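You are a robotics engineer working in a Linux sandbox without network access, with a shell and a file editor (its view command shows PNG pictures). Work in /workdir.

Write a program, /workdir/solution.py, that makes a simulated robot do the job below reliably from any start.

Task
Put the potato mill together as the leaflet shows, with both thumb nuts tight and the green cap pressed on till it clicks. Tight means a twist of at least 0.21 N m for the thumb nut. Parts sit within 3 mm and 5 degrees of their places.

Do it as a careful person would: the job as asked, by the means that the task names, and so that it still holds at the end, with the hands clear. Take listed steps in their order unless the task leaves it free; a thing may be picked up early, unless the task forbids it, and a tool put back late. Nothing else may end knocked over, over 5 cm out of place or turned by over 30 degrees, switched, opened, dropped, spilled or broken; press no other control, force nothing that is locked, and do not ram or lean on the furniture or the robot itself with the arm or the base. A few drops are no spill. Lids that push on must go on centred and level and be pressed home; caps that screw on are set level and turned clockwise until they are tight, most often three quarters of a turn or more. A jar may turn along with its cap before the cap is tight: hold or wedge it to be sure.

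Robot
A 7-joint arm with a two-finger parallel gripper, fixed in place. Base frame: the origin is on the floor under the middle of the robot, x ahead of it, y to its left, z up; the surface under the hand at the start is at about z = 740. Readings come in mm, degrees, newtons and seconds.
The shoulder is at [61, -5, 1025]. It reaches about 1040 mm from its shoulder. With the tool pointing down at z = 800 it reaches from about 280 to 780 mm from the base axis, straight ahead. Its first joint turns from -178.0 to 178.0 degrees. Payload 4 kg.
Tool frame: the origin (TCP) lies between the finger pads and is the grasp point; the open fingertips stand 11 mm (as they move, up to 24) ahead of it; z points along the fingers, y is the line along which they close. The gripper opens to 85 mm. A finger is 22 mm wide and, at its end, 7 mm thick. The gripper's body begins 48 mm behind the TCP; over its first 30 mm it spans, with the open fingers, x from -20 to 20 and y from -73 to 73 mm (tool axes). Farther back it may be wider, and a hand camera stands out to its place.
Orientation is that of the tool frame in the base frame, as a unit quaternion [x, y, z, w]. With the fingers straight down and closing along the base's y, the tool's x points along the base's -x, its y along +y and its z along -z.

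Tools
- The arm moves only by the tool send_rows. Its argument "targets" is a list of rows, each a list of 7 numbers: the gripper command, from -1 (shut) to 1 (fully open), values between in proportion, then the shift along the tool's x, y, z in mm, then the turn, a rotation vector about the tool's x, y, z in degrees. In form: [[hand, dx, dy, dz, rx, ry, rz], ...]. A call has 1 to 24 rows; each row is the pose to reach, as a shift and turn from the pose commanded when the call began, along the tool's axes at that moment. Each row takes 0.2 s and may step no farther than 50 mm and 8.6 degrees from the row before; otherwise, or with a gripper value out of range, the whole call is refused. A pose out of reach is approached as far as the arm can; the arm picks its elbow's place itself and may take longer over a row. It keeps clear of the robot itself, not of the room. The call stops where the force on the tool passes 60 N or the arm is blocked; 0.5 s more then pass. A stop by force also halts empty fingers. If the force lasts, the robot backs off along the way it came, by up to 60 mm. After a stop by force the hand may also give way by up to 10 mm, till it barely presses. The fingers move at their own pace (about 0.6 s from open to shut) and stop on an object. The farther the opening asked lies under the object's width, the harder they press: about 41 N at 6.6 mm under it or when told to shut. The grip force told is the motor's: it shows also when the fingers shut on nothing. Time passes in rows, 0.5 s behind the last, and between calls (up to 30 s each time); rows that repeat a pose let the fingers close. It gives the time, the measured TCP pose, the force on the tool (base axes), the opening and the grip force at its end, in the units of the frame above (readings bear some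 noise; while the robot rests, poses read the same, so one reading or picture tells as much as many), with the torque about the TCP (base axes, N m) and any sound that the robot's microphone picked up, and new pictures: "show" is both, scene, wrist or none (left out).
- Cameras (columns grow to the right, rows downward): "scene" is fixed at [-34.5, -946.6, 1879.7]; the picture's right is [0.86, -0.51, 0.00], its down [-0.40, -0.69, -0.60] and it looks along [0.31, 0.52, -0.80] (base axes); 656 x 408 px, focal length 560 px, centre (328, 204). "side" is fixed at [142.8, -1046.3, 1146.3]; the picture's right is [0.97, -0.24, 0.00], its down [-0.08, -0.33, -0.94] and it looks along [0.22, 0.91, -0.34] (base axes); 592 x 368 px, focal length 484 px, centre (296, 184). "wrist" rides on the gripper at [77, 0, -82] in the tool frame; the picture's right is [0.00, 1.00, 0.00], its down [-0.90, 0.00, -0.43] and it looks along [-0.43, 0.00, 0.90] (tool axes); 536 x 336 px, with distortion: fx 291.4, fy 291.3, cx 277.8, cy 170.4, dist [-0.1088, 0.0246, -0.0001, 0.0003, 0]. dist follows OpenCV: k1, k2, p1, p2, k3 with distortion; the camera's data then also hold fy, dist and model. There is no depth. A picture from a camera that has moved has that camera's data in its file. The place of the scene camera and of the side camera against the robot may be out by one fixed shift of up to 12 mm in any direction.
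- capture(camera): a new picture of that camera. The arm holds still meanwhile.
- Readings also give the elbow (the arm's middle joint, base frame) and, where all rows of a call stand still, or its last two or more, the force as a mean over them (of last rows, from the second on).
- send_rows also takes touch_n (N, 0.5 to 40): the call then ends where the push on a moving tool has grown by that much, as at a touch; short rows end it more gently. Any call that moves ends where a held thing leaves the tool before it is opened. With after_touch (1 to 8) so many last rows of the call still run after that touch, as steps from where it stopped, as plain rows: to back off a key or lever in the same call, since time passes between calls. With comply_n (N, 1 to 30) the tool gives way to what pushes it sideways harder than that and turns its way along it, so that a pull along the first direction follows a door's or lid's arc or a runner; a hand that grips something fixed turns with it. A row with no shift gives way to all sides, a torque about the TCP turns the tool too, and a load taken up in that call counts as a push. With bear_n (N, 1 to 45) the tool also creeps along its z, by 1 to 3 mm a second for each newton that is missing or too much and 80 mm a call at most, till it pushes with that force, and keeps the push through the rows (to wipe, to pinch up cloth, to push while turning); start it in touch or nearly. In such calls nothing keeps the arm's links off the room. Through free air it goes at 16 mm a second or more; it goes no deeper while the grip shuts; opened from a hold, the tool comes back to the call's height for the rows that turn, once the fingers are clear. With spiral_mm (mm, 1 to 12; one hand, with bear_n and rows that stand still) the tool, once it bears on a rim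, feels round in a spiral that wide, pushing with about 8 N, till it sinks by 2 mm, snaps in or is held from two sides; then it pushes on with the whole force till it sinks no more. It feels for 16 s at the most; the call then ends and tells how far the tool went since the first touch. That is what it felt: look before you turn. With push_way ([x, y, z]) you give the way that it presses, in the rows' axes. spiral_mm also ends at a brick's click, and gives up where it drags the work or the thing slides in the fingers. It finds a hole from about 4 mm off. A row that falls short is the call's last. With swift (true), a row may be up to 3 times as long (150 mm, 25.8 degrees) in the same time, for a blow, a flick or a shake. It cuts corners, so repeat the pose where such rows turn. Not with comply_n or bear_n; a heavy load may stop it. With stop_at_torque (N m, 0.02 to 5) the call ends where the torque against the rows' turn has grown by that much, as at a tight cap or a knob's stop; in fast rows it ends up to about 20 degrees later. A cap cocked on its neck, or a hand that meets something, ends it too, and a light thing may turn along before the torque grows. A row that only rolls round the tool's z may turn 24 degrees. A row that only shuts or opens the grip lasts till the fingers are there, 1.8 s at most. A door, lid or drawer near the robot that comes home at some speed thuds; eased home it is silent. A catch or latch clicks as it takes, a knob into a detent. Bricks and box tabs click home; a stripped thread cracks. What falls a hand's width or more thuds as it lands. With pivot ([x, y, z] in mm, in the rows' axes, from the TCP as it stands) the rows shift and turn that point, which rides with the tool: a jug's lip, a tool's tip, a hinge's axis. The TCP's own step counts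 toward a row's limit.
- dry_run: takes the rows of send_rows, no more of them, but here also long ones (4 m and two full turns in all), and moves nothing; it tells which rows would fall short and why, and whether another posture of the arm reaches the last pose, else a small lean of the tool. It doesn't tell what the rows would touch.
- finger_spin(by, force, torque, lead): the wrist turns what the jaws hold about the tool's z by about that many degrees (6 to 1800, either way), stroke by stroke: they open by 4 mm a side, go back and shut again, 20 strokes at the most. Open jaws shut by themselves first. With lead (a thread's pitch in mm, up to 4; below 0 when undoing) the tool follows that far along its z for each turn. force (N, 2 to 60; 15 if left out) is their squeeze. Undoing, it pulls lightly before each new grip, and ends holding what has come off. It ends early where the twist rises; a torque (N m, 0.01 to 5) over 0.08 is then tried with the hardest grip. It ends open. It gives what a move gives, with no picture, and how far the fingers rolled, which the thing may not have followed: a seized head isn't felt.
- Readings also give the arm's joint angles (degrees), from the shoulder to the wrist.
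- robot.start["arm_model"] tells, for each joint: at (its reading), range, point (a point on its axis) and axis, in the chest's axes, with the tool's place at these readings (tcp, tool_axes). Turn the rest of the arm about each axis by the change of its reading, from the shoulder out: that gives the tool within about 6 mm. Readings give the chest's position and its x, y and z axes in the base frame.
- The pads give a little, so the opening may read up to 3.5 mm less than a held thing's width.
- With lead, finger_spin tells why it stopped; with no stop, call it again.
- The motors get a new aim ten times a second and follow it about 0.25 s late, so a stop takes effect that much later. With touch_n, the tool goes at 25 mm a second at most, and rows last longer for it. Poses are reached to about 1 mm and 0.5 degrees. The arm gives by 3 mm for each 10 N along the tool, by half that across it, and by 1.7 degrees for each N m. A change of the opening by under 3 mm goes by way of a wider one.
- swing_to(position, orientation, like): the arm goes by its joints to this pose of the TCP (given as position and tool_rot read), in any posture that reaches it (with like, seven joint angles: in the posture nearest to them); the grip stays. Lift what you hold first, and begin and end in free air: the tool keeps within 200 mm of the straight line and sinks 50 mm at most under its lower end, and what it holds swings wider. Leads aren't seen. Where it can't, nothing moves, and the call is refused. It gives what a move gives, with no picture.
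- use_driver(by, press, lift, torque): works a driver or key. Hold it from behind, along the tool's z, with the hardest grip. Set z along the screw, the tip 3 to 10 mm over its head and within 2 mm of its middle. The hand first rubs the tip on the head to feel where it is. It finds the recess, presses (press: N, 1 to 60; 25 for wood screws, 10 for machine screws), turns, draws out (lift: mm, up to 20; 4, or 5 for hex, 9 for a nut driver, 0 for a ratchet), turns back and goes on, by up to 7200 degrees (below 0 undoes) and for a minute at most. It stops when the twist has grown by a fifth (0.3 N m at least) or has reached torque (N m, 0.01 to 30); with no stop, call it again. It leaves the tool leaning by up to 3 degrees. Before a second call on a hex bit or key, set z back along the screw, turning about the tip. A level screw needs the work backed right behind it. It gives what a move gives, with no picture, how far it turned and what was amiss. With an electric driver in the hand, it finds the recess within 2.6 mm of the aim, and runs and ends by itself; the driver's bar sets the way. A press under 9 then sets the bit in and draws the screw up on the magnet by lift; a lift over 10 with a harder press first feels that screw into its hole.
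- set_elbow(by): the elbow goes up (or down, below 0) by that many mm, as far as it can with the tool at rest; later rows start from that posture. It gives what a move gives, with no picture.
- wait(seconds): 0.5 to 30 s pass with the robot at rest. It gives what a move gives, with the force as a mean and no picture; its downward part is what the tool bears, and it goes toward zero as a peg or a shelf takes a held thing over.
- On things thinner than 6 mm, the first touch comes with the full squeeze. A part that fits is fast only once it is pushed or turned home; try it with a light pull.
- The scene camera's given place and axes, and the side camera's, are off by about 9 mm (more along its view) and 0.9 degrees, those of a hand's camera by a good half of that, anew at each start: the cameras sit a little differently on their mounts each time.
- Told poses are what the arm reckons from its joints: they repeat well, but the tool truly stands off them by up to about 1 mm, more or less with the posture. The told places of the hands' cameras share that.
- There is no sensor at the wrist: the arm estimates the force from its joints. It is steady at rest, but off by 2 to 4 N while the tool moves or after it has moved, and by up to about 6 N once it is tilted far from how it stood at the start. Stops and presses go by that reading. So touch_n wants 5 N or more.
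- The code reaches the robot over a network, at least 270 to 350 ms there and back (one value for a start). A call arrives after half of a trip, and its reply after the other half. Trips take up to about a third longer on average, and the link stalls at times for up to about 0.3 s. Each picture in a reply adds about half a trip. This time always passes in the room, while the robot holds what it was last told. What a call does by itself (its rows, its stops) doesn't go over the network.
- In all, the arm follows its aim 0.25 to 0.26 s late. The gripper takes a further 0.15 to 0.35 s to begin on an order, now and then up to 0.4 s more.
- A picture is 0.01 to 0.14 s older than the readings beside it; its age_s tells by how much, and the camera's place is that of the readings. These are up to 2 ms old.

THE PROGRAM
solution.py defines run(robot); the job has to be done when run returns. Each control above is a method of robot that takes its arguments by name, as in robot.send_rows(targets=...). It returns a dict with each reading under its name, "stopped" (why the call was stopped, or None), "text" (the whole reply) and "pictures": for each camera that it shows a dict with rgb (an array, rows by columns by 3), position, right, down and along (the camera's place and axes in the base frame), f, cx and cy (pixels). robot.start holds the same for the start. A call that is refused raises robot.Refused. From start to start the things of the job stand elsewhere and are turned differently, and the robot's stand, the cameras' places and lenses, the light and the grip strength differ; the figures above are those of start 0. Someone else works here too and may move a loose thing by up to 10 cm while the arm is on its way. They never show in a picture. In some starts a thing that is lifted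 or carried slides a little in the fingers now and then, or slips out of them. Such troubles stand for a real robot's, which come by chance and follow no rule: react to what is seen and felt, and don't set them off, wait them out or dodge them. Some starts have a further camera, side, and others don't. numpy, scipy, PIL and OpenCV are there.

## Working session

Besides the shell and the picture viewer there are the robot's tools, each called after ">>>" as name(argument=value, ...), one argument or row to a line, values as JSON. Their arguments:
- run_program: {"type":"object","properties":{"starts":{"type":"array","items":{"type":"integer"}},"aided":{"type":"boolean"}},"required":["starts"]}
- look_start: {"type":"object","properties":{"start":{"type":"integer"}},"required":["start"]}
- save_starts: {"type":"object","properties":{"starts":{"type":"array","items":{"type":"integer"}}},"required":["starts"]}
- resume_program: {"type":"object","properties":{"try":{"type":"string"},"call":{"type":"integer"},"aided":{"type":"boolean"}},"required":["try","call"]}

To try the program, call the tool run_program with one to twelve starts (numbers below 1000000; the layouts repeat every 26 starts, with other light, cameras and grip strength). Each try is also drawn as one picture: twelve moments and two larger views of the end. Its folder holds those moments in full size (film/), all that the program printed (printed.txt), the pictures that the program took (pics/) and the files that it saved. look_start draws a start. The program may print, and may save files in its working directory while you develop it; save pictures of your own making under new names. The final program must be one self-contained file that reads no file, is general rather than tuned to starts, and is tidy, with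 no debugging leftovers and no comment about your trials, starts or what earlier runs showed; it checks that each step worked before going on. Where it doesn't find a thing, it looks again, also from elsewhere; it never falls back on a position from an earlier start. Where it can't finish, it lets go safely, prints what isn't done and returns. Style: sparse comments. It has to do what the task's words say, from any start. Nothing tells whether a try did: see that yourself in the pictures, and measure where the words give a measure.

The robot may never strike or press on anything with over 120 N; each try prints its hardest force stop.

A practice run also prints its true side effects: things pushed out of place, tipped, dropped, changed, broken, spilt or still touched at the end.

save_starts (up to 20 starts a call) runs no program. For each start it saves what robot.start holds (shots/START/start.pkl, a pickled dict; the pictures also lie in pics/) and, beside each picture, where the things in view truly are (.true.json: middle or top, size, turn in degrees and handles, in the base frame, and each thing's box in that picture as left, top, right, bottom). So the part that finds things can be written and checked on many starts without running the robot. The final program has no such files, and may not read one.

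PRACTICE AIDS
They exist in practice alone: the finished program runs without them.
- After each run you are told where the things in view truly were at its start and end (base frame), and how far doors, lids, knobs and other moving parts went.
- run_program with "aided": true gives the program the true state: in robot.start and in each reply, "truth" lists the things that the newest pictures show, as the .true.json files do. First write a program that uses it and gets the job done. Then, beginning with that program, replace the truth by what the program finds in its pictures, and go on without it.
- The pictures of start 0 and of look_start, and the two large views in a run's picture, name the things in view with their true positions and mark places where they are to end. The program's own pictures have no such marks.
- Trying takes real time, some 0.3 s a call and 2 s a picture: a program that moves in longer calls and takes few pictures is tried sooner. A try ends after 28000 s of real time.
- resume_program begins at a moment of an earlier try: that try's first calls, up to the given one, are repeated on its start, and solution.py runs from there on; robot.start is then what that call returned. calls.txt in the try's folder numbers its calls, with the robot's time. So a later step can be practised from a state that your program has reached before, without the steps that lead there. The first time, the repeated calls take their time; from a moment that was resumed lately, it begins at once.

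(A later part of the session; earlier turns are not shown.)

```bash
cd /workdir && cat src/g_job.py
```

```text
# ---------------------------------------------------------------- knowing the table

# Kinds in the order in which they are looked for, the plainest first.
WAVES = [[BASE], [LEAFLET], [STAND], [BRIDGE], [SIEVE], [HOPPER], [BOWL], [CAP], [NUT, NUT, COLLAR], [CREAM, CREAM],
         [BLACK, BLACK], [CRANK], [SPINDLE]]

# Camera stops round a place: bearing from straight out, distance of the aim and of the eye, height, last joint.
OVERHEAD = [(0, 0, 0, 470, 0), (180, 80, 130, 470, 0), (90, 200, 80, 470, -90), (270, 200, 80, 470, 90)]
RING = [(45, 320, 190, 430, 0), (90, 320, 190, 430, -90), (135, 320, 190, 430, -90), (180, 150, 90, 430, -100),
        (225, 320, 190, 430, 0), (270, 320, 190, 430, 90), (315, 320, 190, 430, 90), (0, 100, 60, 430, 100)]
OUTER = [(300, 450, 240, 420, 0), (250, 450, 260, 420, 0), (200, 350, 230, 420, 90), (160, 350, 230, 420, -90),
         (110, 450, 260, 420, 0), (60, 450, 240, 420, 0)]
CLOSE = [(100, 0, 140, 350, -60), (180, 0, 100, 370, 0), (260, 0, 140, 350, 60)]


class Table:
    """Where the things are, and the looking that it takes to know."""

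    def __init__(self, arm):
        self.arm, self.things, self.outline = arm, [], None

    def one(self, kind):
        return next(t for t in self.things if t.kind is kind)

    def loose(self, kind):
        return [t for t in self.things if t.kind is kind and not t.placed]

    def missing(self, waves=WAVES):
        counts = collections.Counter(k for wave in waves for k in wave)
        return list((counts - collections.Counter(t.kind for t in self.things)).elements())

    def tour(self, place, stops):
        place = np.r_[place[:2], TABLE]
        for side, aim, eye, height, twist in stops:
            way, room = rz(bearing(place - SHOULDER) + side) @ X, Room(self.things)
            T = self.arm.viewpoint(place + aim * way, place + eye * way + height * Z, twist, room)
            if T is not None:
                self.arm.travel(T, room)
                yield self.arm.look()

    def identify(self, search, least, waves=WAVES, fallen=False):
        for wave in waves:
            if self.missing([wave]):
                n = len(self.things)  # DEV
                search.find(self.missing([wave]), self.things, least, fallen)
                for t in self.things[n:]: log('found', t.kind.name, np.array([f[:2] for f in search.found if f[2] is t][0]), error(self, t))  # DEV

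    def survey(self):
        """Finds the base, then everything round it, and calibrates the hand camera on what it sees."""
        arm, scene = self.arm, self.arm.robot.start["pictures"]["scene"]
        aim = scene["position"] + np.array(scene["along"]) * (TABLE - scene["position"][2]) / scene["along"][2]
        arm.move(shifted(arm.T, max(0, TABLE + 330 - arm.T[2, 3]) * Z))
        arm.set_fingers(0)
        for view in self.tour(aim, OVERHEAD):
            if not Search([view], aim, 420).find([BASE], self.things, 10):
                break
        else:
            raise Failed("the base was not found")
        base = self.one(BASE)
        views = [view, *self.tour(base.middle(), RING)]
        arm.mount = calibrate(views, [base], arm.mount, (12, 8, 5, 3, 2))
        self.identify(Search(views, base.middle(), 620), 10)
        level = [t for t in self.things if t.kind is not LEAFLET and t.T[2, 2] > .9995]
        arm.mount = calibrate(views, level, arm.mount, (3, 2, 1.5, 1.2))
        log('mount', arm.mount[:3, 3], turn_of(arm.mount[:3, :3]), [k.name for k in self.missing()]); np.save('mount.npy', arm.mount)  # DEV
        if self.missing():
            self.identify(Search(views + list(self.tour(base.middle(), OUTER)), base.middle(), 660), 5)
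        self.outline = np.vstack([t.cloud() for t in self.things if t.kind is not LEAFLET])

    def move_mill(self, T):
        """Takes T for the base's pose; what is mounted goes along."""
        change = T @ np.linalg.inv(self.one(BASE).T)
        for t in self.things:
            if t.placed or t.kind is BASE:
                t.T = change @ t.T

    def review(self, place, stops, reach):
        """Takes new pictures round a place and brings the things there up to date. Returns their Search."""
        self.arm.set_fingers(0)
        search, base = Search(list(self.tour(place, stops)), place, reach), self.one(BASE)
        rest = [t for t in self.things if t is not base and not t.placed]
        before = base.T
        if not search.holds(base, self.things) and not search.find([BASE], rest, 5):
            base.T = min((rest[-1].T @ S for S in HALVES), key=lambda T: norm((T - before)[:3, :3]))
        now, base.T = base.T, before
        self.move_mill(now)
        log('base now', (now - before)[:3, 3], error(self, base))  # DEV
        self.things = [t for t in self.things if t.placed or not t.kind.grips or search.holds(t, self.things)]
        return search

    def seek(self, kind, search=None):
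        """Looks for a lost part in the pictures at hand, then in new ones of the whole table."""
        for stops in (None, RING, OUTER + RING[::2]):
            if stops:
                search = self.review(self.one(BASE).middle(), stops, 660)
            known = list(self.things)
            if search:
                self.identify(search, 7, WAVES[3:], fallen=True)
            for thing in [t for t in self.things if t not in known]:
                self.inspect(thing)
            if kind not in self.missing():
                return

    def inspect(self, thing):
        """Finds a part anew in close pictures, taken from the side that the mill leaves open."""
        place = thing.middle()
        away = bearing(place - self.one(BASE).middle()) - bearing(place - SHOULDER)
        self.things = [t for t in self.things if t is not thing]
        search = self.review(place, [(away + a, 0, 150, 320, 0) for a in (-75, 0, 75)] + OVERHEAD[:1], 70)
        self.identify(search, 7, [wave for wave in WAVES if thing.kind in wave], fallen=True)

    def refit(self, thing, views, leeway, reaches=(6, 4, 2.5, 1.5, 1.2), T=None, frame=np.eye(3)):
        """A thing's pose as the views show it, and how many of its edge points show and match."""
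        others = thing.neighbours(self.things)
        T = fit(thing.shape, thing.T if T is None else T, views, leeway, reaches, others, frame)
        return T, sum(v.support(thing.shape, T, others) for v in views)


# ---------------------------------------------------------------- the job

class Step:
    """A part's seat on the base. It goes on over `mate`, may be let go up to `slide` above the seat,
    and stays `proud` of it until it is driven home."""

    def __init__(self, kind, x, z, mate=BASE, slide=0, proud=0):
        self.kind, self.seat, self.mate, self.slide, self.proud = kind, pose([x, 0, z]), mate, slide, proud
        self.thing, self.done = None, False


def leaflet_steps():
    return [Step(BLACK, POST, 18, slide=48), Step(BLACK, -POST, 18, slide=48), Step(BOWL, 0, 18), Step(HOPPER, 0, 78),
            Step(SIEVE, 0, 82), Step(SPINDLE, 0, 85, SIEVE), Step(CREAM, POST, 86), Step(CREAM, -POST, 86),
            Step(COLLAR, 0, 113.3, SPINDLE), Step(BRIDGE, 0, 138), Step(NUT, POST, 150, proud=6.7),
            Step(NUT, -POST, 150, proud=6.7), Step(CRANK, 0, 154.5, SPINDLE), Step(CAP, 0, 168.5, SPINDLE, proud=3)]


# Degrees that run a nut down, and twists (N m): one that shows it to be tight, and one beyond which it is not driven.
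RUN_DOWN, TIGHT, FIRM = 2250, .24, .48


class Job(Table):
    def __init__(self, robot):
        super().__init__(Arm(robot))
        self.steps, self.plan, self.held = leaflet_steps(), None, None

    def goals(self, step):
        seat = self.one(BASE).T @ step.seat
        if step.mate is not BASE:
            mate = self.one(step.mate).T
            seat[:2, 3] = apply(mate, (seat[2, 3] - mate[2, 3]) * Z)[:2]
            if step.kind is CRANK:
                seat[:3, :3] = rz(bearing(mate[:3, 0]))
        return [seat @ S for S in (HALVES if step.kind is CRANK else step.kind.turns)]

    def entry(self, step):
        """How far over its seat a part first meets what it goes on."""
        if step.kind in (BOWL, SIEVE):
            return 8
        mate = self.one(SPINDLE if step.kind is BRIDGE else step.mate)
        return mate.T[2, 3] + mate.kind.height - self.one(BASE).T[2, 3] - step.seat[2, 3]

    def hover(self, step):
        """How far over its seat a part is held for a look."""
        return max(self.entry(step), BASE.height - 30 * (step.mate is SIEVE) - step.seat[2, 3]) + 22

    def route(self, step, thing, room, shunned, spots, depth):
        """The cost of getting a part to its seat with up to `depth` stops on the table, and the moves for it."""
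        plan = plan_transfer(thing, self.goals(step), self.hover(step), room, step.slide, shunned)
        best = (plan.cost + 25 * (thing.kind in (SPINDLE, CRANK) and not thing.upright()), [plan]) if plan else (np.inf, [])
        for spot in spots if depth and best[0] > 22 else ():
            for first in plan_setting_down(thing, spot, room, shunned):
                if first.cost + 8 < best[0]:
                    cost, rest = self.route(step, Thing(step.kind, first.goal), room, shunned, [spot], depth - 1)
                    best = min(best, (first.cost + cost + 8, [first] + rest), key=lambda b: b[0])
            if best[0] < 45:
                break
        return best

    def choose(self, step, shunned):
        """The moves that bring the handiest part of a step's kind to its seat; none if there is no way."""
        rooms = {t: Room(self.things, t) for t in self.loose(step.kind)}
        for depth in range(4):
            routes = [self.route(step, t, room, shunned, depth and room.free_spots(step.kind, self.outline), depth)
                      for t, room in rooms.items()]
            cost, moves = min(routes, key=lambda b: b[0])
            if cost < (np.inf if depth else 22):
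                return moves
        return []

    def plan_aside(self, thing, planned=()):
        """The best move that takes a part to a free spot, clear also of the planned things."""
        spots = Room([*self.things, *planned], thing).free_spots(thing.kind, self.outline)
        plans = [p for spot in spots for p in plan_setting_down(thing, spot, Room(self.things, thing))]
        return min(plans, key=lambda p: p.cost, default=None)

    def plan_clearing(self, step):
        """A move that takes a part away before the growing mill walls it in, if one is needed."""
        base, index = self.one(BASE), self.steps.index(step)
        mill = [Thing(s.kind, base.T @ s.seat) for s in self.steps[:index]]
        later = [t for t in self.things if t.kind in [s.kind for s in self.steps[index:]] or not t.kind.grips]
        for thing in self.loose(step.kind):
            if norm((thing.middle() - base.middle())[:2]) < 250 and thing.upright():
                cost = hemmed(thing, later + mill)
                plan = cost > 24 and self.plan_aside(thing, mill)
                if plan and plan.cost < cost - 10:
                    return plan

    def plan_freeing(self, kind, shunned):
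        """A move that takes away a neighbour, if all parts of a kind are hemmed in and that helps."""
        cost, thing = min(((hemmed(t, self.things, shunned), t) for t in self.loose(kind)), key=lambda c: c[0])
        others = [t for t in self.things if t.kind.grips and not t.placed and t is not thing]
        for other in sorted(others, key=lambda t: norm(t.cloud() - thing.middle(), axis=1).min())[:3 * (cost > 32)]:
            if hemmed(thing, [t for t in self.things if t is not other]) < min(cost - 15, 45):
                plan = self.plan_aside(other)
                if plan and plan.cost < cost - 15:
                    return plan

    def pick(self):
        arm, thing, grip = self.arm, self.plan.thing, self.plan.grip
        thing.T = self.plan.start
        arm.set_fingers(grip.open)
        arm.travel(backed(thing.T @ grip.T, APPROACH), Room(self.things))
        seen, counts = self.refit(thing, [arm.look()], thing.leeway(4))
        moved = norm(apply(seen, grip.at) - apply(thing.T, grip.at))
        log('pick', thing.kind.name, 'lean', grip.lean, 'cost', self.plan.cost, 'support', share(counts), 'moved', moved, error(self, Thing(thing.kind, seen)))  # DEV
        if share(counts) < .45 or moved > 7:
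            raise Failed("it is not where it was")
        thing.T, T = seen, seen @ grip.T
        if arm.move(backed(T, 28), 16) or arm.move(T, 4, touch_n=9) and norm((arm.T - T)[:3, 3]) > 2:
            arm.move(backed(T, APPROACH), 16)
            raise Failed("the fingers met something")
        arm.set_fingers(0)
        log('width', arm.width, grip.width)  # DEV
        if arm.width < 1.5 or not -5 < arm.width - grip.width < 4:
            self.let_go()
            raise Failed("the grip missed it")
        self.held = inv(arm.T) @ thing.T
        self.held[1, 3] -= apply(self.held, grip.at)[1]
        arm.loaded, arm.gripped = True, arm.width
        arm.move(shifted(arm.T, 35 * Z), 9)

    def let_go(self):
        self.arm.set_fingers(self.plan.grip.open)
        self.arm.move(backed(self.arm.T, 20), 8)
        self.arm.move(backed(self.arm.T, APPROACH - 20), 16)

    def check_grip(self, view):
        """Finds where the part sits in the fingers now; returns the share of its edges that show there."""
        thing, tool = self.plan.thing, self.arm.T
        thing.T, across = tool @ self.held, tool[:3, 1]
        ahead = unit(np.cross(Z, across))
        down, sag = np.cross(ahead, across), 1 if thing.kind in (BOWL, HOPPER) else .3
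        frame, leeway = np.c_[ahead, across, down], [.3 * sag + .15, .7, .4, sag, .25, sag]
        fits = [self.refit(thing, [view], leeway, frame=frame)]
        if share(fits[0][1]) < .85:
            pivot = pose(apply(thing.T, self.plan.grip.at))
            swung = [pivot @ pose(6 * down, turn(a * across)) @ inv(pivot) @ thing.T for a in range(-24, 25, 3)]
            ranked = scan(thing.shape, swung, [(view, blurred(edge_field(view), 2))], np.array([down, .15 * ahead]), 10, 1)
            starts = [shifted(thing.T, d * down) for d in range(2, 15, 2)] + [r[1] for r in ranked[:2]]
            starts += [shifted(T, -6 * down) for T in swung[4:13] if thing.kind is SPINDLE]
            fits += [self.refit(thing, [view], leeway, (3, 2, 1.2), start, frame) for start in starts]
        doubt = .004 if thing.kind is SPINDLE else .02
        T, counts = max(fits, key=lambda f: share(f[1]) + .08 * (f is fits[0])
                        - doubt * abs(turn_of(f[0][:3, :3] @ thing.T[:3, :3].T) @ across))
        log('in hand', share(fits[0][1]), share(counts), 'shift', (inv(tool) @ T - self.held)[:3, 3], 'turn', turn_of((inv(tool) @ T @ inv(self.held))[:3, :3]), error(self, Thing(thing.kind, T)))  # DEV
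        if share(counts) > .3:
            thing.T, self.held = T, inv(tool) @ T
        return share(counts)

    def carry(self, T):
        thing = self.plan.thing
        self.arm.travel(T, Room(self.things, thing), Thing(thing.kind, self.held))

    def lay(self, goal):
        """Sets the held part down on the table."""
        arm = self.arm
        self.carry(shifted(goal @ inv(self.held), 35 * Z))
        self.check_grip(arm.look())
        T = goal @ inv(self.held)
        if not arm.move(shifted(T, 8 * Z), 5, touch_n=10):
            arm.move(shifted(T, -Z), 1.5, touch_n=8)
        self.plan.thing.T = goal
        self.let_go()

    def aim(self, step, goal, views):
        """Takes a picture of the held part over its place; returns the goal, made exact."""
        views.append(self.arm.look())
        if self.check_grip(views[-1]) <= .3:
            raise Failed("it does not show in the fingers")
        mate, thing = self.one(step.mate), self.plan.thing
        views[-1].blockers.append((thing.shape, thing.T))
        leeway = {BASE: [2, 2, .7, .15, .15, 1], SIEVE: [1, 1, 0, 0, 0, 0], SPINDLE: [1, 1, 0, .7, .7, 4]}[step.mate]
        T, counts = self.refit(mate, views, leeway)
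        log('mate', counts, (T - mate.T)[:3, 3], turn_of(T[:3, :3] @ mate.T[:3, :3].T), error(self, Thing(mate.kind, T)))  # DEV
        if counts[0] > 60 and share(counts) < .45:
            raise Failed("its place is not where it was")
        if counts[0] > 25 and step.mate is BASE:
            self.move_mill(T)
        elif counts[0] > 25:
            mate.T = T
        goal = min(self.goals(step), key=lambda G: norm(G - goal))
        release = shifted(goal @ inv(self.held), self.plan.release * Z)
        if posture(release) is None or Room(self.things, thing).gap(release, self.arm.width) < -1:
            raise Failed("it has slid too far in the fingers")
        return goal

    def lower(self, T, rise, end):
        """Feels the part on from `rise` over the tool pose T; returns how far it stays above `end`."""
        self.arm.move(shifted(T, (rise + 4) * Z), 4)
        stages = [(max(rise - 7, end), 1.6, 10), (end + 6, 5, 18), (end, 2, 12)]
        for height, step, touch in stages:
            if self.arm.T[2, 3] - T[2, 3] > height + 1 and self.arm.move(shifted(T, height * Z), step, touch_n=touch):
                break
        return self.arm.T[2, 3] - T[2, 3] - end

    def put(self, step):
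        arm, goal, views = self.arm, self.plan.goal, []
        rise, hover = self.entry(step), self.hover(step)
        over = shifted(goal @ inv(self.held), hover * Z)
        ahead = unit(over[:3, 0] * [1, 1, 0])
        asides = [-22 * ahead] if step.kind.shape.radius < 40 else [30 * over[:3, 1]] * (step.kind is CRANK)
        self.carry(next((P for P in (shifted(over, d) for d in asides) if posture(P) is not None), over))
        goal = self.aim(step, goal, views)
        if rise + 30 < hover or step.kind is CRANK:
            arm.move(shifted(goal @ inv(self.held), hover * Z), 12)
        for nudge in (0, 0, 1.3, -1.3):
            arm.move(shifted(goal @ inv(self.held), (rise + 12) * Z), 12)
            goal = self.aim(step, goal, views)
            tried = nudged(goal, np.r_[nudge * ahead, 0, 0, 2 * nudge * (step.kind is CRANK)])
            left = self.lower(tried @ inv(self.held), rise, max(self.plan.release, step.proud))
            log('down left', left, 'rise', rise, (arm.T - tried @ inv(self.held))[:2, 3], arm.reply['force'])  # DEV
            if left < np.clip((rise - step.proud) / 2.5, 2.7, 6):
                break
            arm.move(shifted(arm.T, (goal[2, 3] + rise + 12 - (arm.T @ self.held)[2, 3]) * Z), 6)
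        else:
            arm.move(shifted(arm.T, (hover - rise - 12) * Z), 12)
            raise Failed("it does not go on")
        if step.kind is CAP:
            self.press(30)
        self.let_go()
        thing = self.plan.thing
        thing.T = shifted(goal, step.proud * (step.kind is NUT) * Z)
        if not self.shows_seated(thing):
            raise Failed("it does not show in its place")
        thing.placed, step.thing = True, thing

    def shows_seated(self, thing):
        T, counts = self.refit(thing, [self.arm.look()], [1, 1, 0, 0, 0, 2 * (thing.kind.turns is not ROUND)], (3, 2, 1.2))
        log('placed', share(counts), (T - thing.T)[:3, 3], error(self, Thing(thing.kind, T)))  # DEV
        if share(counts) < .42 or norm((T - thing.T)[:3, 3]) > 2.5:
            return False
        if thing.kind in (SIEVE, SPINDLE):
            thing.T = T
        return True

    def recover(self, step):
        """After trouble: puts back what is held, and finds out where the part and the mill are now.

        `step` is given if the part was on its way to its seat, where it may have ended up after all.
        """
        arm, thing = self.arm, self.plan.thing
        spot = thing.middle() if self.held is None else arm.T[:3, 3]
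        if arm.loaded:
            try:
                self.lay(self.plan.start)
                self.review(spot, CLOSE, 260)
                return
            except Failed:
                if arm.loaded:
                    raise
                spot = arm.T[:3, 3]
        if step and self.held is not None and norm((arm.T @ self.held - self.plan.goal)[:2, 3]) < 15:
            arm.set_fingers(self.plan.grip.open)
            arm.move(shifted(arm.T, (self.hover(step) - (arm.T @ self.held - self.plan.goal)[2, 3]) * Z), 8)
        self.things = [t for t in self.things if t is not thing]
        search = self.review(spot, CLOSE, 260)
        if step and self.held is not None:
            goal = min(self.goals(step), key=lambda G: norm(G - self.plan.goal))
            thing.T = seat = shifted(goal, step.proud * (step.kind is NUT) * Z)
            views = [v for v in search.views if v.inside(v.pixels(thing.middle()))]
            if views:
                thing.T = self.refit(thing, views, [1, 1, 1, 0, 0, 3 * (step.kind.turns is not ROUND)], (2.5, 1.5, 1.2))[0]
                log('seated?', (thing.T - seat)[:3, 3], share(search.judge(thing, views, self.things)))  # DEV
                if share(search.judge(thing, views, self.things)) > .6 and norm((thing.T - seat)[:3, 3]) < 3:
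                    thing.placed, step.thing = True, thing
                    self.things.append(thing)
                    return
        self.seek(thing.kind, search)

    def mount(self, step):
        shunned, doubted = [], False
        for _ in range(12):
            if not self.loose(step.kind):
                self.seek(step.kind)
            if not self.loose(step.kind):
                raise Failed("it was not found")
            freeing = self.plan_freeing(step.kind, shunned)
            moves = [freeing] if freeing else self.choose(step, shunned)
            if not moves and doubted:
                raise Failed("no grip was found for it")
            if not moves:
                shunned, doubted = [], True
                for thing in self.loose(step.kind):
                    self.inspect(thing)
                continue
            log('plan', [(m.thing.kind.name, round(m.grip.lean), round(m.cost)) for m in moves], moves[0].release)  # DEV
            self.attempt(moves[0], shunned, step if len(moves) == 1 and not freeing else None)
            if step.thing:
                return
        raise Failed("it would not go into its place")

    def attempt(self, plan, shunned, step=None):
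        """Carries out a move, to the step's seat if one is given and else to the table."""
        self.plan, self.held = plan, None
        try:
            self.pick()
            if step:
                self.put(step)
            else:
                self.lay(plan.goal)
        except Failed as why:
            print(f"{plan.thing.kind.name}: {why}")
            log('TROUBLE', why)  # DEV
            if self.held is None or self.arm.loaded:
                shunned.append(plan.start @ plan.grip.T)
            self.recover(step)

    def clear_site(self):
        for step in self.steps[2:]:
            for _ in range(3):
                plan = self.plan_clearing(step)
                if plan is None:
                    break
                log('clearing', step.kind.name, plan.cost, plan.goal[:3, 3])  # DEV
                self.attempt(plan, [])

    def press(self, force):
        self.arm.send([self.arm.T] * 8, bear_n=force, push_way=(-self.arm.T[2, :3]).tolist())

    def click(self, cap):
        """Presses the cap with the shut fingertips unless it has clicked already."""
        arm = self.arm
        for force in (32, 44):
            if "snap" in arm.heard or "click" in arm.heard:
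                return
            tips = [cap.T @ S @ Grip(CAP.height * Z, 0, 0, lean).T for S in ROUND for lean in LEANS[:3]]
            T = min(tips, key=lambda T: strain(T) + 10 * (1 + T[2, 2]) ** .5)
            arm.set_fingers(0)
            arm.travel(shifted(T, 25 * Z), Room(self.things))
            arm.move(shifted(T, -6 * Z), 3, touch_n=8)
            self.press(force)
            arm.move(shifted(T, 40 * Z), 10)
        if not ("snap" in arm.heard or "click" in arm.heard):
            raise Failed("it did not click")

    def rewind(self, grip, path):
        self.arm.set_fingers(grip.open)
        self.arm.send(path[min(range(len(path)), key=lambda i: norm((path[i] - self.arm.T)[:3, :3]))::-1])

    def wind(self, grip, path, degrees):
        """Runs a nut down by strokes along the path, in a soft grip that slips once it is home."""
        for _ in range(int(degrees / norm(turn_of(path[0][:3, :3].T @ path[-1][:3, :3]))) + 1):
            if self.arm.send(path + path[::-1], path[0], [grip.width - 3] * len(path) + [grip.open] * len(path)):
                self.rewind(grip, path)

    def wrench(self, grip, path, torque):
        """One slow stroke in the hardest grip; returns whether the nut took that torque."""
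        self.arm.set_fingers(0)
        rows = [T for A, B in zip(path, path[1:]) for T in steps(A, B, 20, 4.1)]
        stopped = self.arm.send(rows[:22], path[0], stop_at_torque=torque)
        log('wrench', torque, (stopped or '')[:30], self.arm.reply['wrist_torque'][2], self.arm.reply['gripper_force'])  # DEV
        self.rewind(grip, path)
        return "torque" in (stopped or "")

    def snug(self, grip, path):
        """Tightens a nut that is home. A weak grip slips before FIRM, yet each of its strokes gains a little."""
        taken = 0
        for _ in range(14):
            taken += self.wrench(grip, path, FIRM)
            if taken == 3:
                return True
        return sum(self.wrench(grip, path, TIGHT) for _ in range(4)) >= 2

    def tighten(self, step):
        arm, nut = self.arm, step.thing
        nut.T = self.goals(step)[0]
        grip, path = plan_stroke(nut, Room(self.things, nut))
        log('stroke', grip.lean, len(path), posture(path[0]), posture(path[-1]))  # DEV
        for degrees in (RUN_DOWN, 700, RUN_DOWN):
            arm.set_fingers(grip.open)
            arm.travel(backed(path[0], 45), Room(self.things))
            if arm.move(shifted(path[0], 5 * Z), 5, touch_n=10):
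                raise Failed("the fingers met something")
            arm.move(path[0], 2, touch_n=10)
            self.wind(grip, path, degrees)
            tight = self.snug(grip, path)
            arm.move(backed(arm.T, APPROACH), 12)
            if self.shows_seated(nut) and tight:
                return
        raise Failed("it is not tight on the bridge")

    def perform(self, step):
        log('=====', step.kind.name, self.arm.robot.n, dump(self))  # DEV
        self.arm.heard = ""
        self.mount(step)
        if step.kind is NUT:
            self.tighten(step)
        if step.kind is CAP:
            self.click(step.thing)
        step.done = True

    def withdraw(self):
        """Sets down what is still held, and takes the hand up and away."""
        arm = self.arm
        if arm.loaded:
            try:
                self.lay(self.plan.start)
            except Failed:
                if arm.loaded:
                    arm.move(shifted(arm.T, (TABLE - arm.T[2, 3]) * Z), 5, touch_n=8)
                    self.let_go()
        elif arm.width > arm.asked + 1:
            arm.set_fingers(arm.width + 10)
        arm.move(shifted(arm.T, max(0, TABLE + 310 - arm.T[2, 3]) * Z), 20)


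def run(robot):
    job = Job(robot)
    try:
        job.survey()
        job.clear_site()
        for step in job.steps:
            job.perform(step)
        print("The mill is put together: both nuts are tight and the cap has clicked.")
    except Exception as why:
        left = [step.kind.name for step in job.steps if not step.done]
        print(f"Stopped at the {left[0]}: {why}. Not done: {', '.join(left)}.")
    try:
        job.withdraw()
    except Failed as why:
        print(f"The hand could not be taken clear: {why}")
```

```bash
cd /workdir && cat src/a_geom.py src/b_parts.py
```

```text
"""Assembles the potato mill. Lengths are in mm, angles in degrees, poses are 4x4 matrices."""
import collections
import copy
import itertools

import cv2
import numpy as np
from scipy import ndimage
from scipy.spatial import ConvexHull
from scipy.spatial.transform import Rotation

X, Y, Z = np.eye(3)
norm = np.linalg.norm


class Failed(Exception):
    pass


# ---------------------------------------------------------------- geometry

def unit(v):
    v = np.asarray(v, float)
    return v / (norm(v, axis=-1, keepdims=True) + 1e-12)


def turn(vec):
    return cv2.Rodrigues(np.radians(np.asarray(vec, float)))[0]


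def turn_of(R):
    return Rotation.from_matrix(R).as_rotvec(degrees=True)


def rx(a):
    return turn([a, 0, 0])


def ry(a):
    return turn([0, a, 0])


def rz(a):
    return turn([0, 0, a])


def pose(p=(0, 0, 0), R=None):
    T = np.eye(4)
    T[:3, 3] = p
    if R is not None:
        T[:3, :3] = R
    return T


def inv(T):
    return pose(-T[:3, :3].T @ T[:3, 3], T[:3, :3].T)


def apply(T, P):
    return np.asarray(P, float) @ T[:3, :3].T + T[:3, 3]


def shifted(T, d):
    return pose(d) @ T


def nudged(T, x):
    """T shifted by x[:3] and turned about its own origin by x[3:], in the outer axes."""
    return pose(T[:3, 3] + x[:3], turn(x[3:]) @ T[:3, :3])


def bearing(v):
    return np.degrees(np.arctan2(v[1], v[0]))


def angle(a, b):
    return np.degrees(np.arccos(np.clip(unit(a) @ unit(b), -1, 1)))


def wrap(a, period=360):
    return (a + period / 2) % period - period / 2


def align(a, b):
    """The smallest turn that takes direction a to b."""
    axis = np.cross(a, b)
    return turn(unit(axis if norm(axis) > 1e-9 else np.cross(a, [.6, .8, 0])) * angle(a, b))


def spread(length, step, most=400):
    n = int(np.clip(length / step, 1, most))
    return (np.arange(n) + .5) / n


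class Lathe:
    """A profile of (radius, height) points, turned about an upright axis."""

    def __init__(self, profile, x=0, y=0):
        p = np.array(profile, float)
        self.a, self.b, self.at = p[:-1], p[1:], x * X + y * Y
        way = unit(self.b - self.a)
        sharp = (way * np.roll(way, 1, 0)).sum(1) < .9
        self.rings = [r for r in np.vstack([self.a[sharp], p[-1:][:int(any(p[0] != p[-1]))]]) if r[0] > 0]
        rise = np.where(self.b[:, 1] == self.a[:, 1], .005, self.b[:, 1] - self.a[:, 1])
        self.rise, self.slope = rise, (self.b[:, 0] - self.a[:, 0]) / rise

    def blocks(self, P, D, far):
        P = P - self.at
        r, k = self.a[:, 0] + self.slope * (P[:, 2:] - self.a[:, 1]), self.slope * D[:, 2:]
        a = (D[:, :2] ** 2).sum(1)[:, None] - k * k + 1e-12
        b = (P[:, :2] * D[:, :2]).sum(1)[:, None] - r * k
        disc = b * b - a * ((P[:, :2] ** 2).sum(1)[:, None] - r * r)
        t = (-b + np.sqrt(abs(disc)) * np.array([1, -1])[:, None, None]) / a
        s = (P[:, 2:] + t * D[:, 2:] - self.a[:, 1]) / self.rise
        return ((disc > 0) & (t > .4) & (t < far[:, None]) & (s >= 0) & (s <= 1)).any((0, 2))

    def edges(self, eye, step):
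        P, T = [], []
        for r, z in self.rings:
            t = 2 * np.pi * spread(2 * np.pi * r, step, 70)
            P.append(np.c_[r * np.cos(t), r * np.sin(t), z + 0 * t])
            T.append(np.c_[-np.sin(t), np.cos(t), 0 * t])
        e = eye - self.at
        for a, b, k in zip(self.a, self.b, self.slope):
            c = (a[0] + k * (e[2] - a[1])) / (norm(e[:2]) + 1e-9)
            if abs(c) < .99 and norm(b - a) > step:
                s = a + (b - a) * spread(norm(b - a), step, 30)[:, None]
                for t in np.arctan2(e[1], e[0]) + np.arccos(c) * np.array([1, -1]):
                    M = np.array([[np.cos(t), np.sin(t), 0], Z])
                    P.append(s @ M)
                    T.append(np.tile(unit(b - a) @ M, (len(s), 1)))
        return np.vstack(P) + self.at, np.vstack(T)

    def skin(self, step):
        out = []
        for a, b in zip(self.a, self.b):
            for r, z in np.linspace(a, b, int(norm(b - a) / step) + 2):
                t = 2 * np.pi * spread(2 * np.pi * r, min(step, r + .1))
                out.append(np.c_[r * np.cos(t), r * np.sin(t), z + 0 * t])
        return np.vstack(out) + self.at

    def covers(self, P):
        r = norm((P - self.at)[:, :2], axis=1)
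        z = np.r_[self.a[:, 1], self.b[:, 1]]
        return (r < self.a[:, 0].max() - .2) & (P[:, 2] > z.min() - .1) & (P[:, 2] < z.max() + .1)


class Box:
    def __init__(self, centre, size, R=None, rounding=0):
        self.T, self.half, self.rounding = pose(centre, R), np.array(size) / 2, rounding

    def local(self, P):
        return (P - self.T[:3, 3]) @ self.T[:3, :3]

    def blocks(self, P, D, far):
        P, D = self.local(P), D @ self.T[:3, :3] + 1e-12
        half = self.half - .45 * self.rounding
        t0, t1 = (-half - P) / D, (half - P) / D
        return np.minimum(np.maximum(t0, t1).min(1), far) > np.maximum(np.minimum(t0, t1).max(1), 0) + .2

    def edges(self, eye, step):
        P, T = [], []
        for i, u, v in itertools.product(range(3), (-1, 1), (-1, 1)):
            s = 2 * spread(2 * self.half[i], step, 40) - 1
            edge = np.roll(np.c_[s, u + 0 * s, v + 0 * s], i, 1) * (self.half - self.rounding)
            if self.rounding:
                out = unit(np.cross(np.eye(3)[i], self.local(eye) - edge))
                facing = np.sign(out * np.roll([0, u, v], i)).sum(1, keepdims=True)
                edge += self.rounding * out * np.trunc(facing / 2)
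            P.append(edge)
            T.append(np.tile(self.T[:3, i], (len(s), 1)))
        return apply(self.T, np.vstack(P)), np.vstack(T)

    def skin(self, step):
        axes = [np.linspace(-h, h, int(2 * h / step) + 2) for h in self.half]
        P = np.stack(np.meshgrid(*axes), -1).reshape(-1, 3)
        return apply(self.T, P[(abs(P) > self.half - 1e-6).any(1)])

    def covers(self, P):
        return (abs(self.local(P)) < self.half + .1).all(1)

    def gap(self, P):
        d = abs(self.local(P)) - self.half
        return norm(np.maximum(d, 0), axis=1) + np.minimum(d.max(1), 0)


class Shape:
    def __init__(self, *solids):
        self.solids = solids
        self.cloud = np.vstack([s.skin(5) for s in solids])
        self.middle = (self.cloud.min(0) + self.cloud.max(0)) / 2
        self.radius = norm(self.cloud - self.middle, axis=1).max()

    def hides(self, P, eye):
        return np.any([s.blocks(P, unit(eye - P), norm(eye - P, axis=1)) for s in self.solids], 0)

    def edges(self, eye, step):
        """Points and tangents of the edges and outlines that show from eye."""
        found = []
        for s in self.solids:
            P, T = s.edges(eye, step)
            keep = ~np.any([o.covers(P) & (o is not s) for o in self.solids], 0)
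            found.append(np.c_[P, T][keep])
        found = np.vstack(found)
        found = found[~self.hides(found[:, :3], eye)]
        return found[:, :3], found[:, 3:]


def tube(outer, bore, height, bevel=1., x=0, z=0):
    top = z + height
    inside = [(bore, top - bevel), (bore, z + bevel)] if bevel else []
    return Lathe([(bore + bevel, z), (outer, z), (outer, top), (bore + bevel, top), *inside, (bore + bevel, z)], x)


def rod(radius, low, high, x=0, y=0):
    return Lathe([(0, low), (radius, low), (radius, high), (0, high)], x, y)


# ---------------------------------------------------------------- the hand

DOWN = np.diag([-1., 1, -1])
CAMERA = pose([76.8, 0, -81.6], np.array([[0, 1, 0], [-.9026, 0, -.4303], [-.4303, 0, .9026]]).T)


def fingertip(width):
    return np.sqrt(57.15 ** 2 - (width / 2 - 5.2) ** 2) - 32.9


def hand_spans(width):
    """Lowest and highest corner of the boxes that hold the hand's +y half, fingers first."""
    y, z = width / 2, fingertip(width)
    return np.array([[(-11, y, z - 38), (11, y + 7.5, z)],
                     [(-7, y, z - 38), (7, y + 9, z - 14)],
                     [(-13, y, z - 50), (13, y + 15, z - 39)],
                     [(-21, y, z - 66), (21, y + 34, z - 47)],
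                     [(-22, 0, -100), (22, 74, -47)],
                     [(-40, 0, -150), (40, 45, -73)],
                     [(-64, 0, -117), (103, 20, -73)],
                     [(28, 0, -167), (82, 48, -133)],
                     [(-50, 0, -350), (50, 50, -140)]], float)


def fingers(width):
    """What the hand camera sees of them."""
    pieces = [((3.7, -20.5), (23, 8, 35), 0), ((9, -27), (16, 9, 38), 0), ((8, -57), (30, 16, 38), 0),
              ((30, -66), (28, 50, 20), -40)]
    return Shape(*[Box([0, k * (width / 2 + y), fingertip(width) + z], size, rx(k * slant))
                   for (y, z), size, slant in pieces for k in (1, -1)])


# ---------------------------------------------------------------- the parts

TABLE = 740.
POST = 94.
ROUND = [pose(R=rz(a)) for a in range(0, 360, 15)]
HALVES = [pose(), pose(R=rz(180))]
LEANS = (0, 12, -12, 24, -24, 36, -36, 48, -48)


class Grip:
    """The tool's pose on a part, with the fingertips `depth` beyond the point `at`."""

    def __init__(self, at, width, depth, lean=0, roll=0, yaw=0, cost=0., spare=14):
        R = rx(roll) @ ry(lean) @ DOWN
        self.T = pose(R=rz(yaw)) @ pose(at - R[:, 2] * (fingertip(width) - depth), R)
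        self.at, self.width, self.open = rz(yaw) @ at, width, width + spare
        self.lean, self.cost = lean, cost + abs(wrap(lean, 180)) / 12

    def narrowed(self):
        """The same for tight places, with the fingers opened less and not as deep."""
        grip = copy.copy(self)
        grip.T, grip.open, grip.cost = self.T @ pose(-1.5 * Z), self.open - 7, self.cost + 7
        return grip


def grips_at(at, width, depth, yaws=(0,), leans=LEANS, **more):
    """Grips at several leans, each with the fingers' lowest corner `depth` under `at`."""
    return [Grip(np.array(at, float), width, (depth - 11 * abs(np.sin(a))) / np.cos(a), np.degrees(a), yaw=yaw, **more)
            for a in np.radians(leans) for yaw in yaws]


def tipping_grips(height, width, yaws=(0,), leans=(45, -45)):
    """Slanted grips that clear the table whether the part stands or lies."""
    return [Grip(height * Z, width, -.5, lean, yaw=yaw, cost=2) for lean in leans for yaw in yaws]


def side_grips(height, width, depth, yaws=(0,), leans=LEANS[:5], cost=0):
    """Grips from above on a part that lies on its side."""
    return [Grip(height * Z, width, depth - abs(off) / 5.5, side + off, yaw=yaw, cost=cost + abs(off) / 12 - 5)
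            for side in (90, -90) for off in leans for yaw in yaws]


def sleeve_grips(length, width):
    height = length - min(10, .3 * length)
    return (grips_at(height * Z, width, 13) + tipping_grips(height, width) + side_grips(length / 2, width, 7)
            + side_grips(length - 8, width, 7, leans=LEANS[:7], cost=9))


def knob_grips(height, width, depth, top):
    """For a squat part, which may also lie on its side or its head; the slanted ones just clear the table each way."""
    grips = grips_at(height * Z, width, depth) + side_grips(height, width, 7) + [Grip(height * Z, width, 2.5, 180)]
    for lean in (36, 45, 54, 126, 135, 144):
        sin, cos = np.sin(np.radians(lean)), abs(np.cos(np.radians(lean)))
        reach = (width / 2 - 1.8 - 11 * cos) / sin
        up = 1.8 + 11 * sin + reach * cos
        grips += [Grip((up if lean < 90 else top - up) * Z, width, reach, k * lean, cost=2) for k in (1, -1)]
    return grips


def rim_grips(radius, height, slant, yaws=(0,)):
    return [g for k in (1, -1) for g in grips_at([0, k * radius, height], 3, 11, yaws, LEANS[:7], roll=-k * slant,
                                                 spare=17)]


# Colour tests on the logs of brightness (l), red over green (a) and green over blue (b), all 0 for the table.
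TINTS = {
    "red": lambda l, a, b: (a > .25) & (b < .45 * a),
    "green": lambda l, a, b: a < -.12,
    "brass": lambda l, a, b: (b > .18) & (a < .55 * b) | (l > .2) & (a < .01) & (b > .05),
    "cream": lambda l, a, b: (b > .08) & (b < .42) & (a < .68 * b) & (l > -1.4),
    "wood": lambda l, a, b: (a > .14) & (b > .8 * a) & (b < 1.9 * a),
    "black": lambda l, a, b: (l < -.65) & (a < .2 - .08 * l) & (b < .15 - .08 * l) | (l < -2) & (a < .75),
    "grey": lambda l, a, b: (abs(a) < .15) & (abs(b) < .09) & (l > -1.6),
    "paper": lambda l, a, b: (b > .025) & (b < .12) & (l > -.6),
}


class Kind:
    """`turns` are the poses that leave a part looking the same, `rests` the tilts (about x) at which it can lie."""

    def __init__(self, name, tint, shape, turns=(pose(),), grips=(), rests=(), flips=False, roll=0):
        self.name, self.tint, self.shape, self.turns, self.roll = name, tint, shape, turns, roll
        self.grips = [*grips, *(g.narrowed() for g in grips)]
        self.height, self.rests = shape.cloud[:, 2].max(), (0, *rests)
        self.flips = [pose(), pose(self.height * Z, rx(180))][:1 + flips]

    def lying(self, spot, tilt, yaw):
        """The pose with the part's middle over a spot on a surface."""
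        R = rz(yaw) @ rx(tilt) @ rz(self.roll * (tilt != 0))
        return pose(spot - R @ self.shape.middle * [1, 1, 0] - (self.shape.cloud @ R[2]).min() * Z, R)

    def yaws(self, tilt, step):
        if tilt % 180 == 0 and self.turns is ROUND:
            return [0]
        same = len(self.flips) > 1 or tilt % 180 == 0 and self.turns is HALVES
        return np.arange(0, 180 if same else 360, step)


FINE = range(0, 180, 10)
BASE = Kind("base", "red", Shape(
    Box(11 * Z, [234.5, 139.5, 14], rounding=3.7), tube(50, 46.3, 6.3, 0, z=18), rod(2, 0, 4),
    *[Lathe([(4, 18), (4, 160), (3, 162), (0, 162)], x) for x in (POST, -POST)]), HALVES)
BLACK = Kind("black sleeve", "black", Shape(tube(10, 4.4, 60)), ROUND, sleeve_grips(60, 20), [90], True)
CREAM = Kind("cream sleeve", "cream", Shape(tube(10, 4.4, 52)), ROUND, sleeve_grips(52, 20), [90], True)
COLLAR = Kind("brass collar", "brass", Shape(tube(11.25, 6.2, 24)), ROUND, sleeve_grips(24, 22.4), [90], True)
BOWL = Kind("bowl", "grey", Shape(
    Lathe([(0, 0), (41, 0), (57, 28.6), (60, 52), (57.5, 52), (54.3, 29.4), (38.8, 3.3), (0, 3.3)])),
    ROUND, rim_grips(57.8, 45, 7.3), [180])
HOPPER = Kind("hopper", "grey", Shape(
    Lathe([(39.5, 0), (50, 0), (50, 10), (69, 52), (65.5, 52), (47.8, 10), (47.8, 4), (39.5, 4), (39.5, 0)]),
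    *[s for k in (1, -1) for s in (tube(13, 4.7, 8, 1.2, k * POST), Box([k * 68, 0, 4], [36, 20, 8]))]),
    HALVES, rim_grips(64, 45, 24, range(-60, 61, 15)))
SIEVE = Kind("sieve disc", "grey", Shape(tube(46, 4.4, 3, 0), tube(11, 4.4, 16, 1.6, z=3)), ROUND,
             grips_at(13 * Z, 22, 8))
SPINDLE = Kind("spindle", "grey", Shape(
    Lathe([(0, 0), (3, 0), (4, 2), (4, 16.3), (0, 16.3)]), rod(11.9, 16.3, 28.2), rod(5.9, 28.2, 69.5),
    Box(76.4 * Z, [7.8, 7.8, 13.8]), Lathe([(0, 83.3), (3, 83.3), (3, 93.5), (2.1, 95), (0, 95)]),
    *[Box([k * 27.5, 0, 13.3], [28.2, 29.4, 2.3], rx(k * 42.4)) for k in (1, -1)]),
    HALVES, grips_at(55 * Z, 12, 13, FINE) + tipping_grips(41, 12, FINE[7:12], (45, -45, 51, -51))
    + side_grips(43, 12, 6, FINE[7:12]) + side_grips(57, 12, 4, FINE[7:12]), [97.8], roll=-2)
BRIDGE = Kind("bridge", "red", Shape(
    tube(17, 6.6, 12, 1.8),
    *[s for k in (1, -1) for s in (tube(14, 4.5, 12, 1.8, k * POST), Box([k * 48, 0, 6], [72, 17, 12]))]),
    HALVES, grips_at([42, 0, 6], 17, 4) + grips_at([-42, 0, 6], 17, 4, cost=2)
    + grips_at(6 * Z, 34, 4, (30, -30, 45, -45), cost=4), flips=True)
NUT = Kind("thumb nut", "brass", Shape(tube(8.5, 4.3, 4.4, 0), tube(14.6, 4.3, 10.6, z=4.4)), ROUND,
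           knob_grips(10, 29, 7, 15), [180, 90])
CRANK = Kind("crank", "grey", Shape(
    Box(7 * Z, [21.5, 21.5, 14]), Box(5 * Z, [104, 12, 10]), rod(10.7, 0, 17, -52),
    Lathe([(0, 0), (8.8, 0), (8.8, 14), (6.3, 26), (10.9, 39.5), (6, 50), (0, 50)], 52)),
    grips=grips_at(7 * Z, 21.5, 5) + grips_at(7 * Z, 21.5, 5, (180,), cost=1.5)
    + [g for a in range(0, 360, 15) for g in grips_at(rz(-a) @ [-52, 0, 9], 21.4, 7, (a,), LEANS[1::2], cost=9)]
    + [Grip(rz(-a) @ [52, 0, 39.5], 21.8, 0, lean, yaw=a, cost=22) for a in (90, -90) for lean in (38, -38, 52, -52)]
    + [g for roll in (90, -90) for g in grips_at(7 * Z, 14, 7, (0, 180), LEANS[:5], roll=roll, cost=2)],
    rests=[90, -90])
CAP = Kind("cap", "green", Shape(Lathe([(0, 12), (3.2, 12), (3.2, 0), (9.85, 0), (9.85, 15), (8.5, 17), (4, 18), (0, 18)])),
           ROUND, knob_grips(9, 20, 6.5, 18), [180, 90])
STAND = Kind("parts stand", "wood", Shape(
    Box(5 * Z, [200, 125, 10]), Lathe([(9.5, 10), (9.5, 23), (4.4, 23), (4.4, 10)], -44.5, -27),
    *[rod(3.4, 10, 32, x, 37.5) for x in (-75, -25, 25, 75)]))
LEAFLET = Kind("leaflet", "paper", Shape(
    Box([0, -19, 132.7], [420, 3, 301], rx(-29)), Box([0, -27.3, 121.4], [408, .1, 264.5], rx(-29)),
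    Box([152.7, -73.5, 38.8], [93, .1, 55.5], rx(-29)), Box([0, 45, 65], [4, 100, 130])))


# The height of the surfaces on which other things can lie.
DECKS = {STAND: 10, BRIDGE: 12, BASE: 18, BOWL: 3.3, SIEVE: 3}


class Thing:
    def __init__(self, kind, T):
        self.kind, self.shape, self.T, self.placed = kind, kind.shape, T, False

    def cloud(self):
        return apply(self.T, self.shape.cloud)

    def middle(self):
        return apply(self.T, self.shape.middle)

    def neighbours(self, things):
        return [(t.shape, t.T) for t in things
                if t is not self and norm(t.middle() - self.middle()) < t.shape.radius + self.shape.radius + 90]

    def upright(self):
        return max((self.T @ F)[2, 2] for F in self.kind.flips) > .9

    def leeway(self, mm):
        """How far each shift and turn may be off for a thing at rest."""
        return [mm, mm, 0, 0, 0, 0 if self.kind.turns is ROUND and abs(self.T[2, 2]) > .99 else mm]
```

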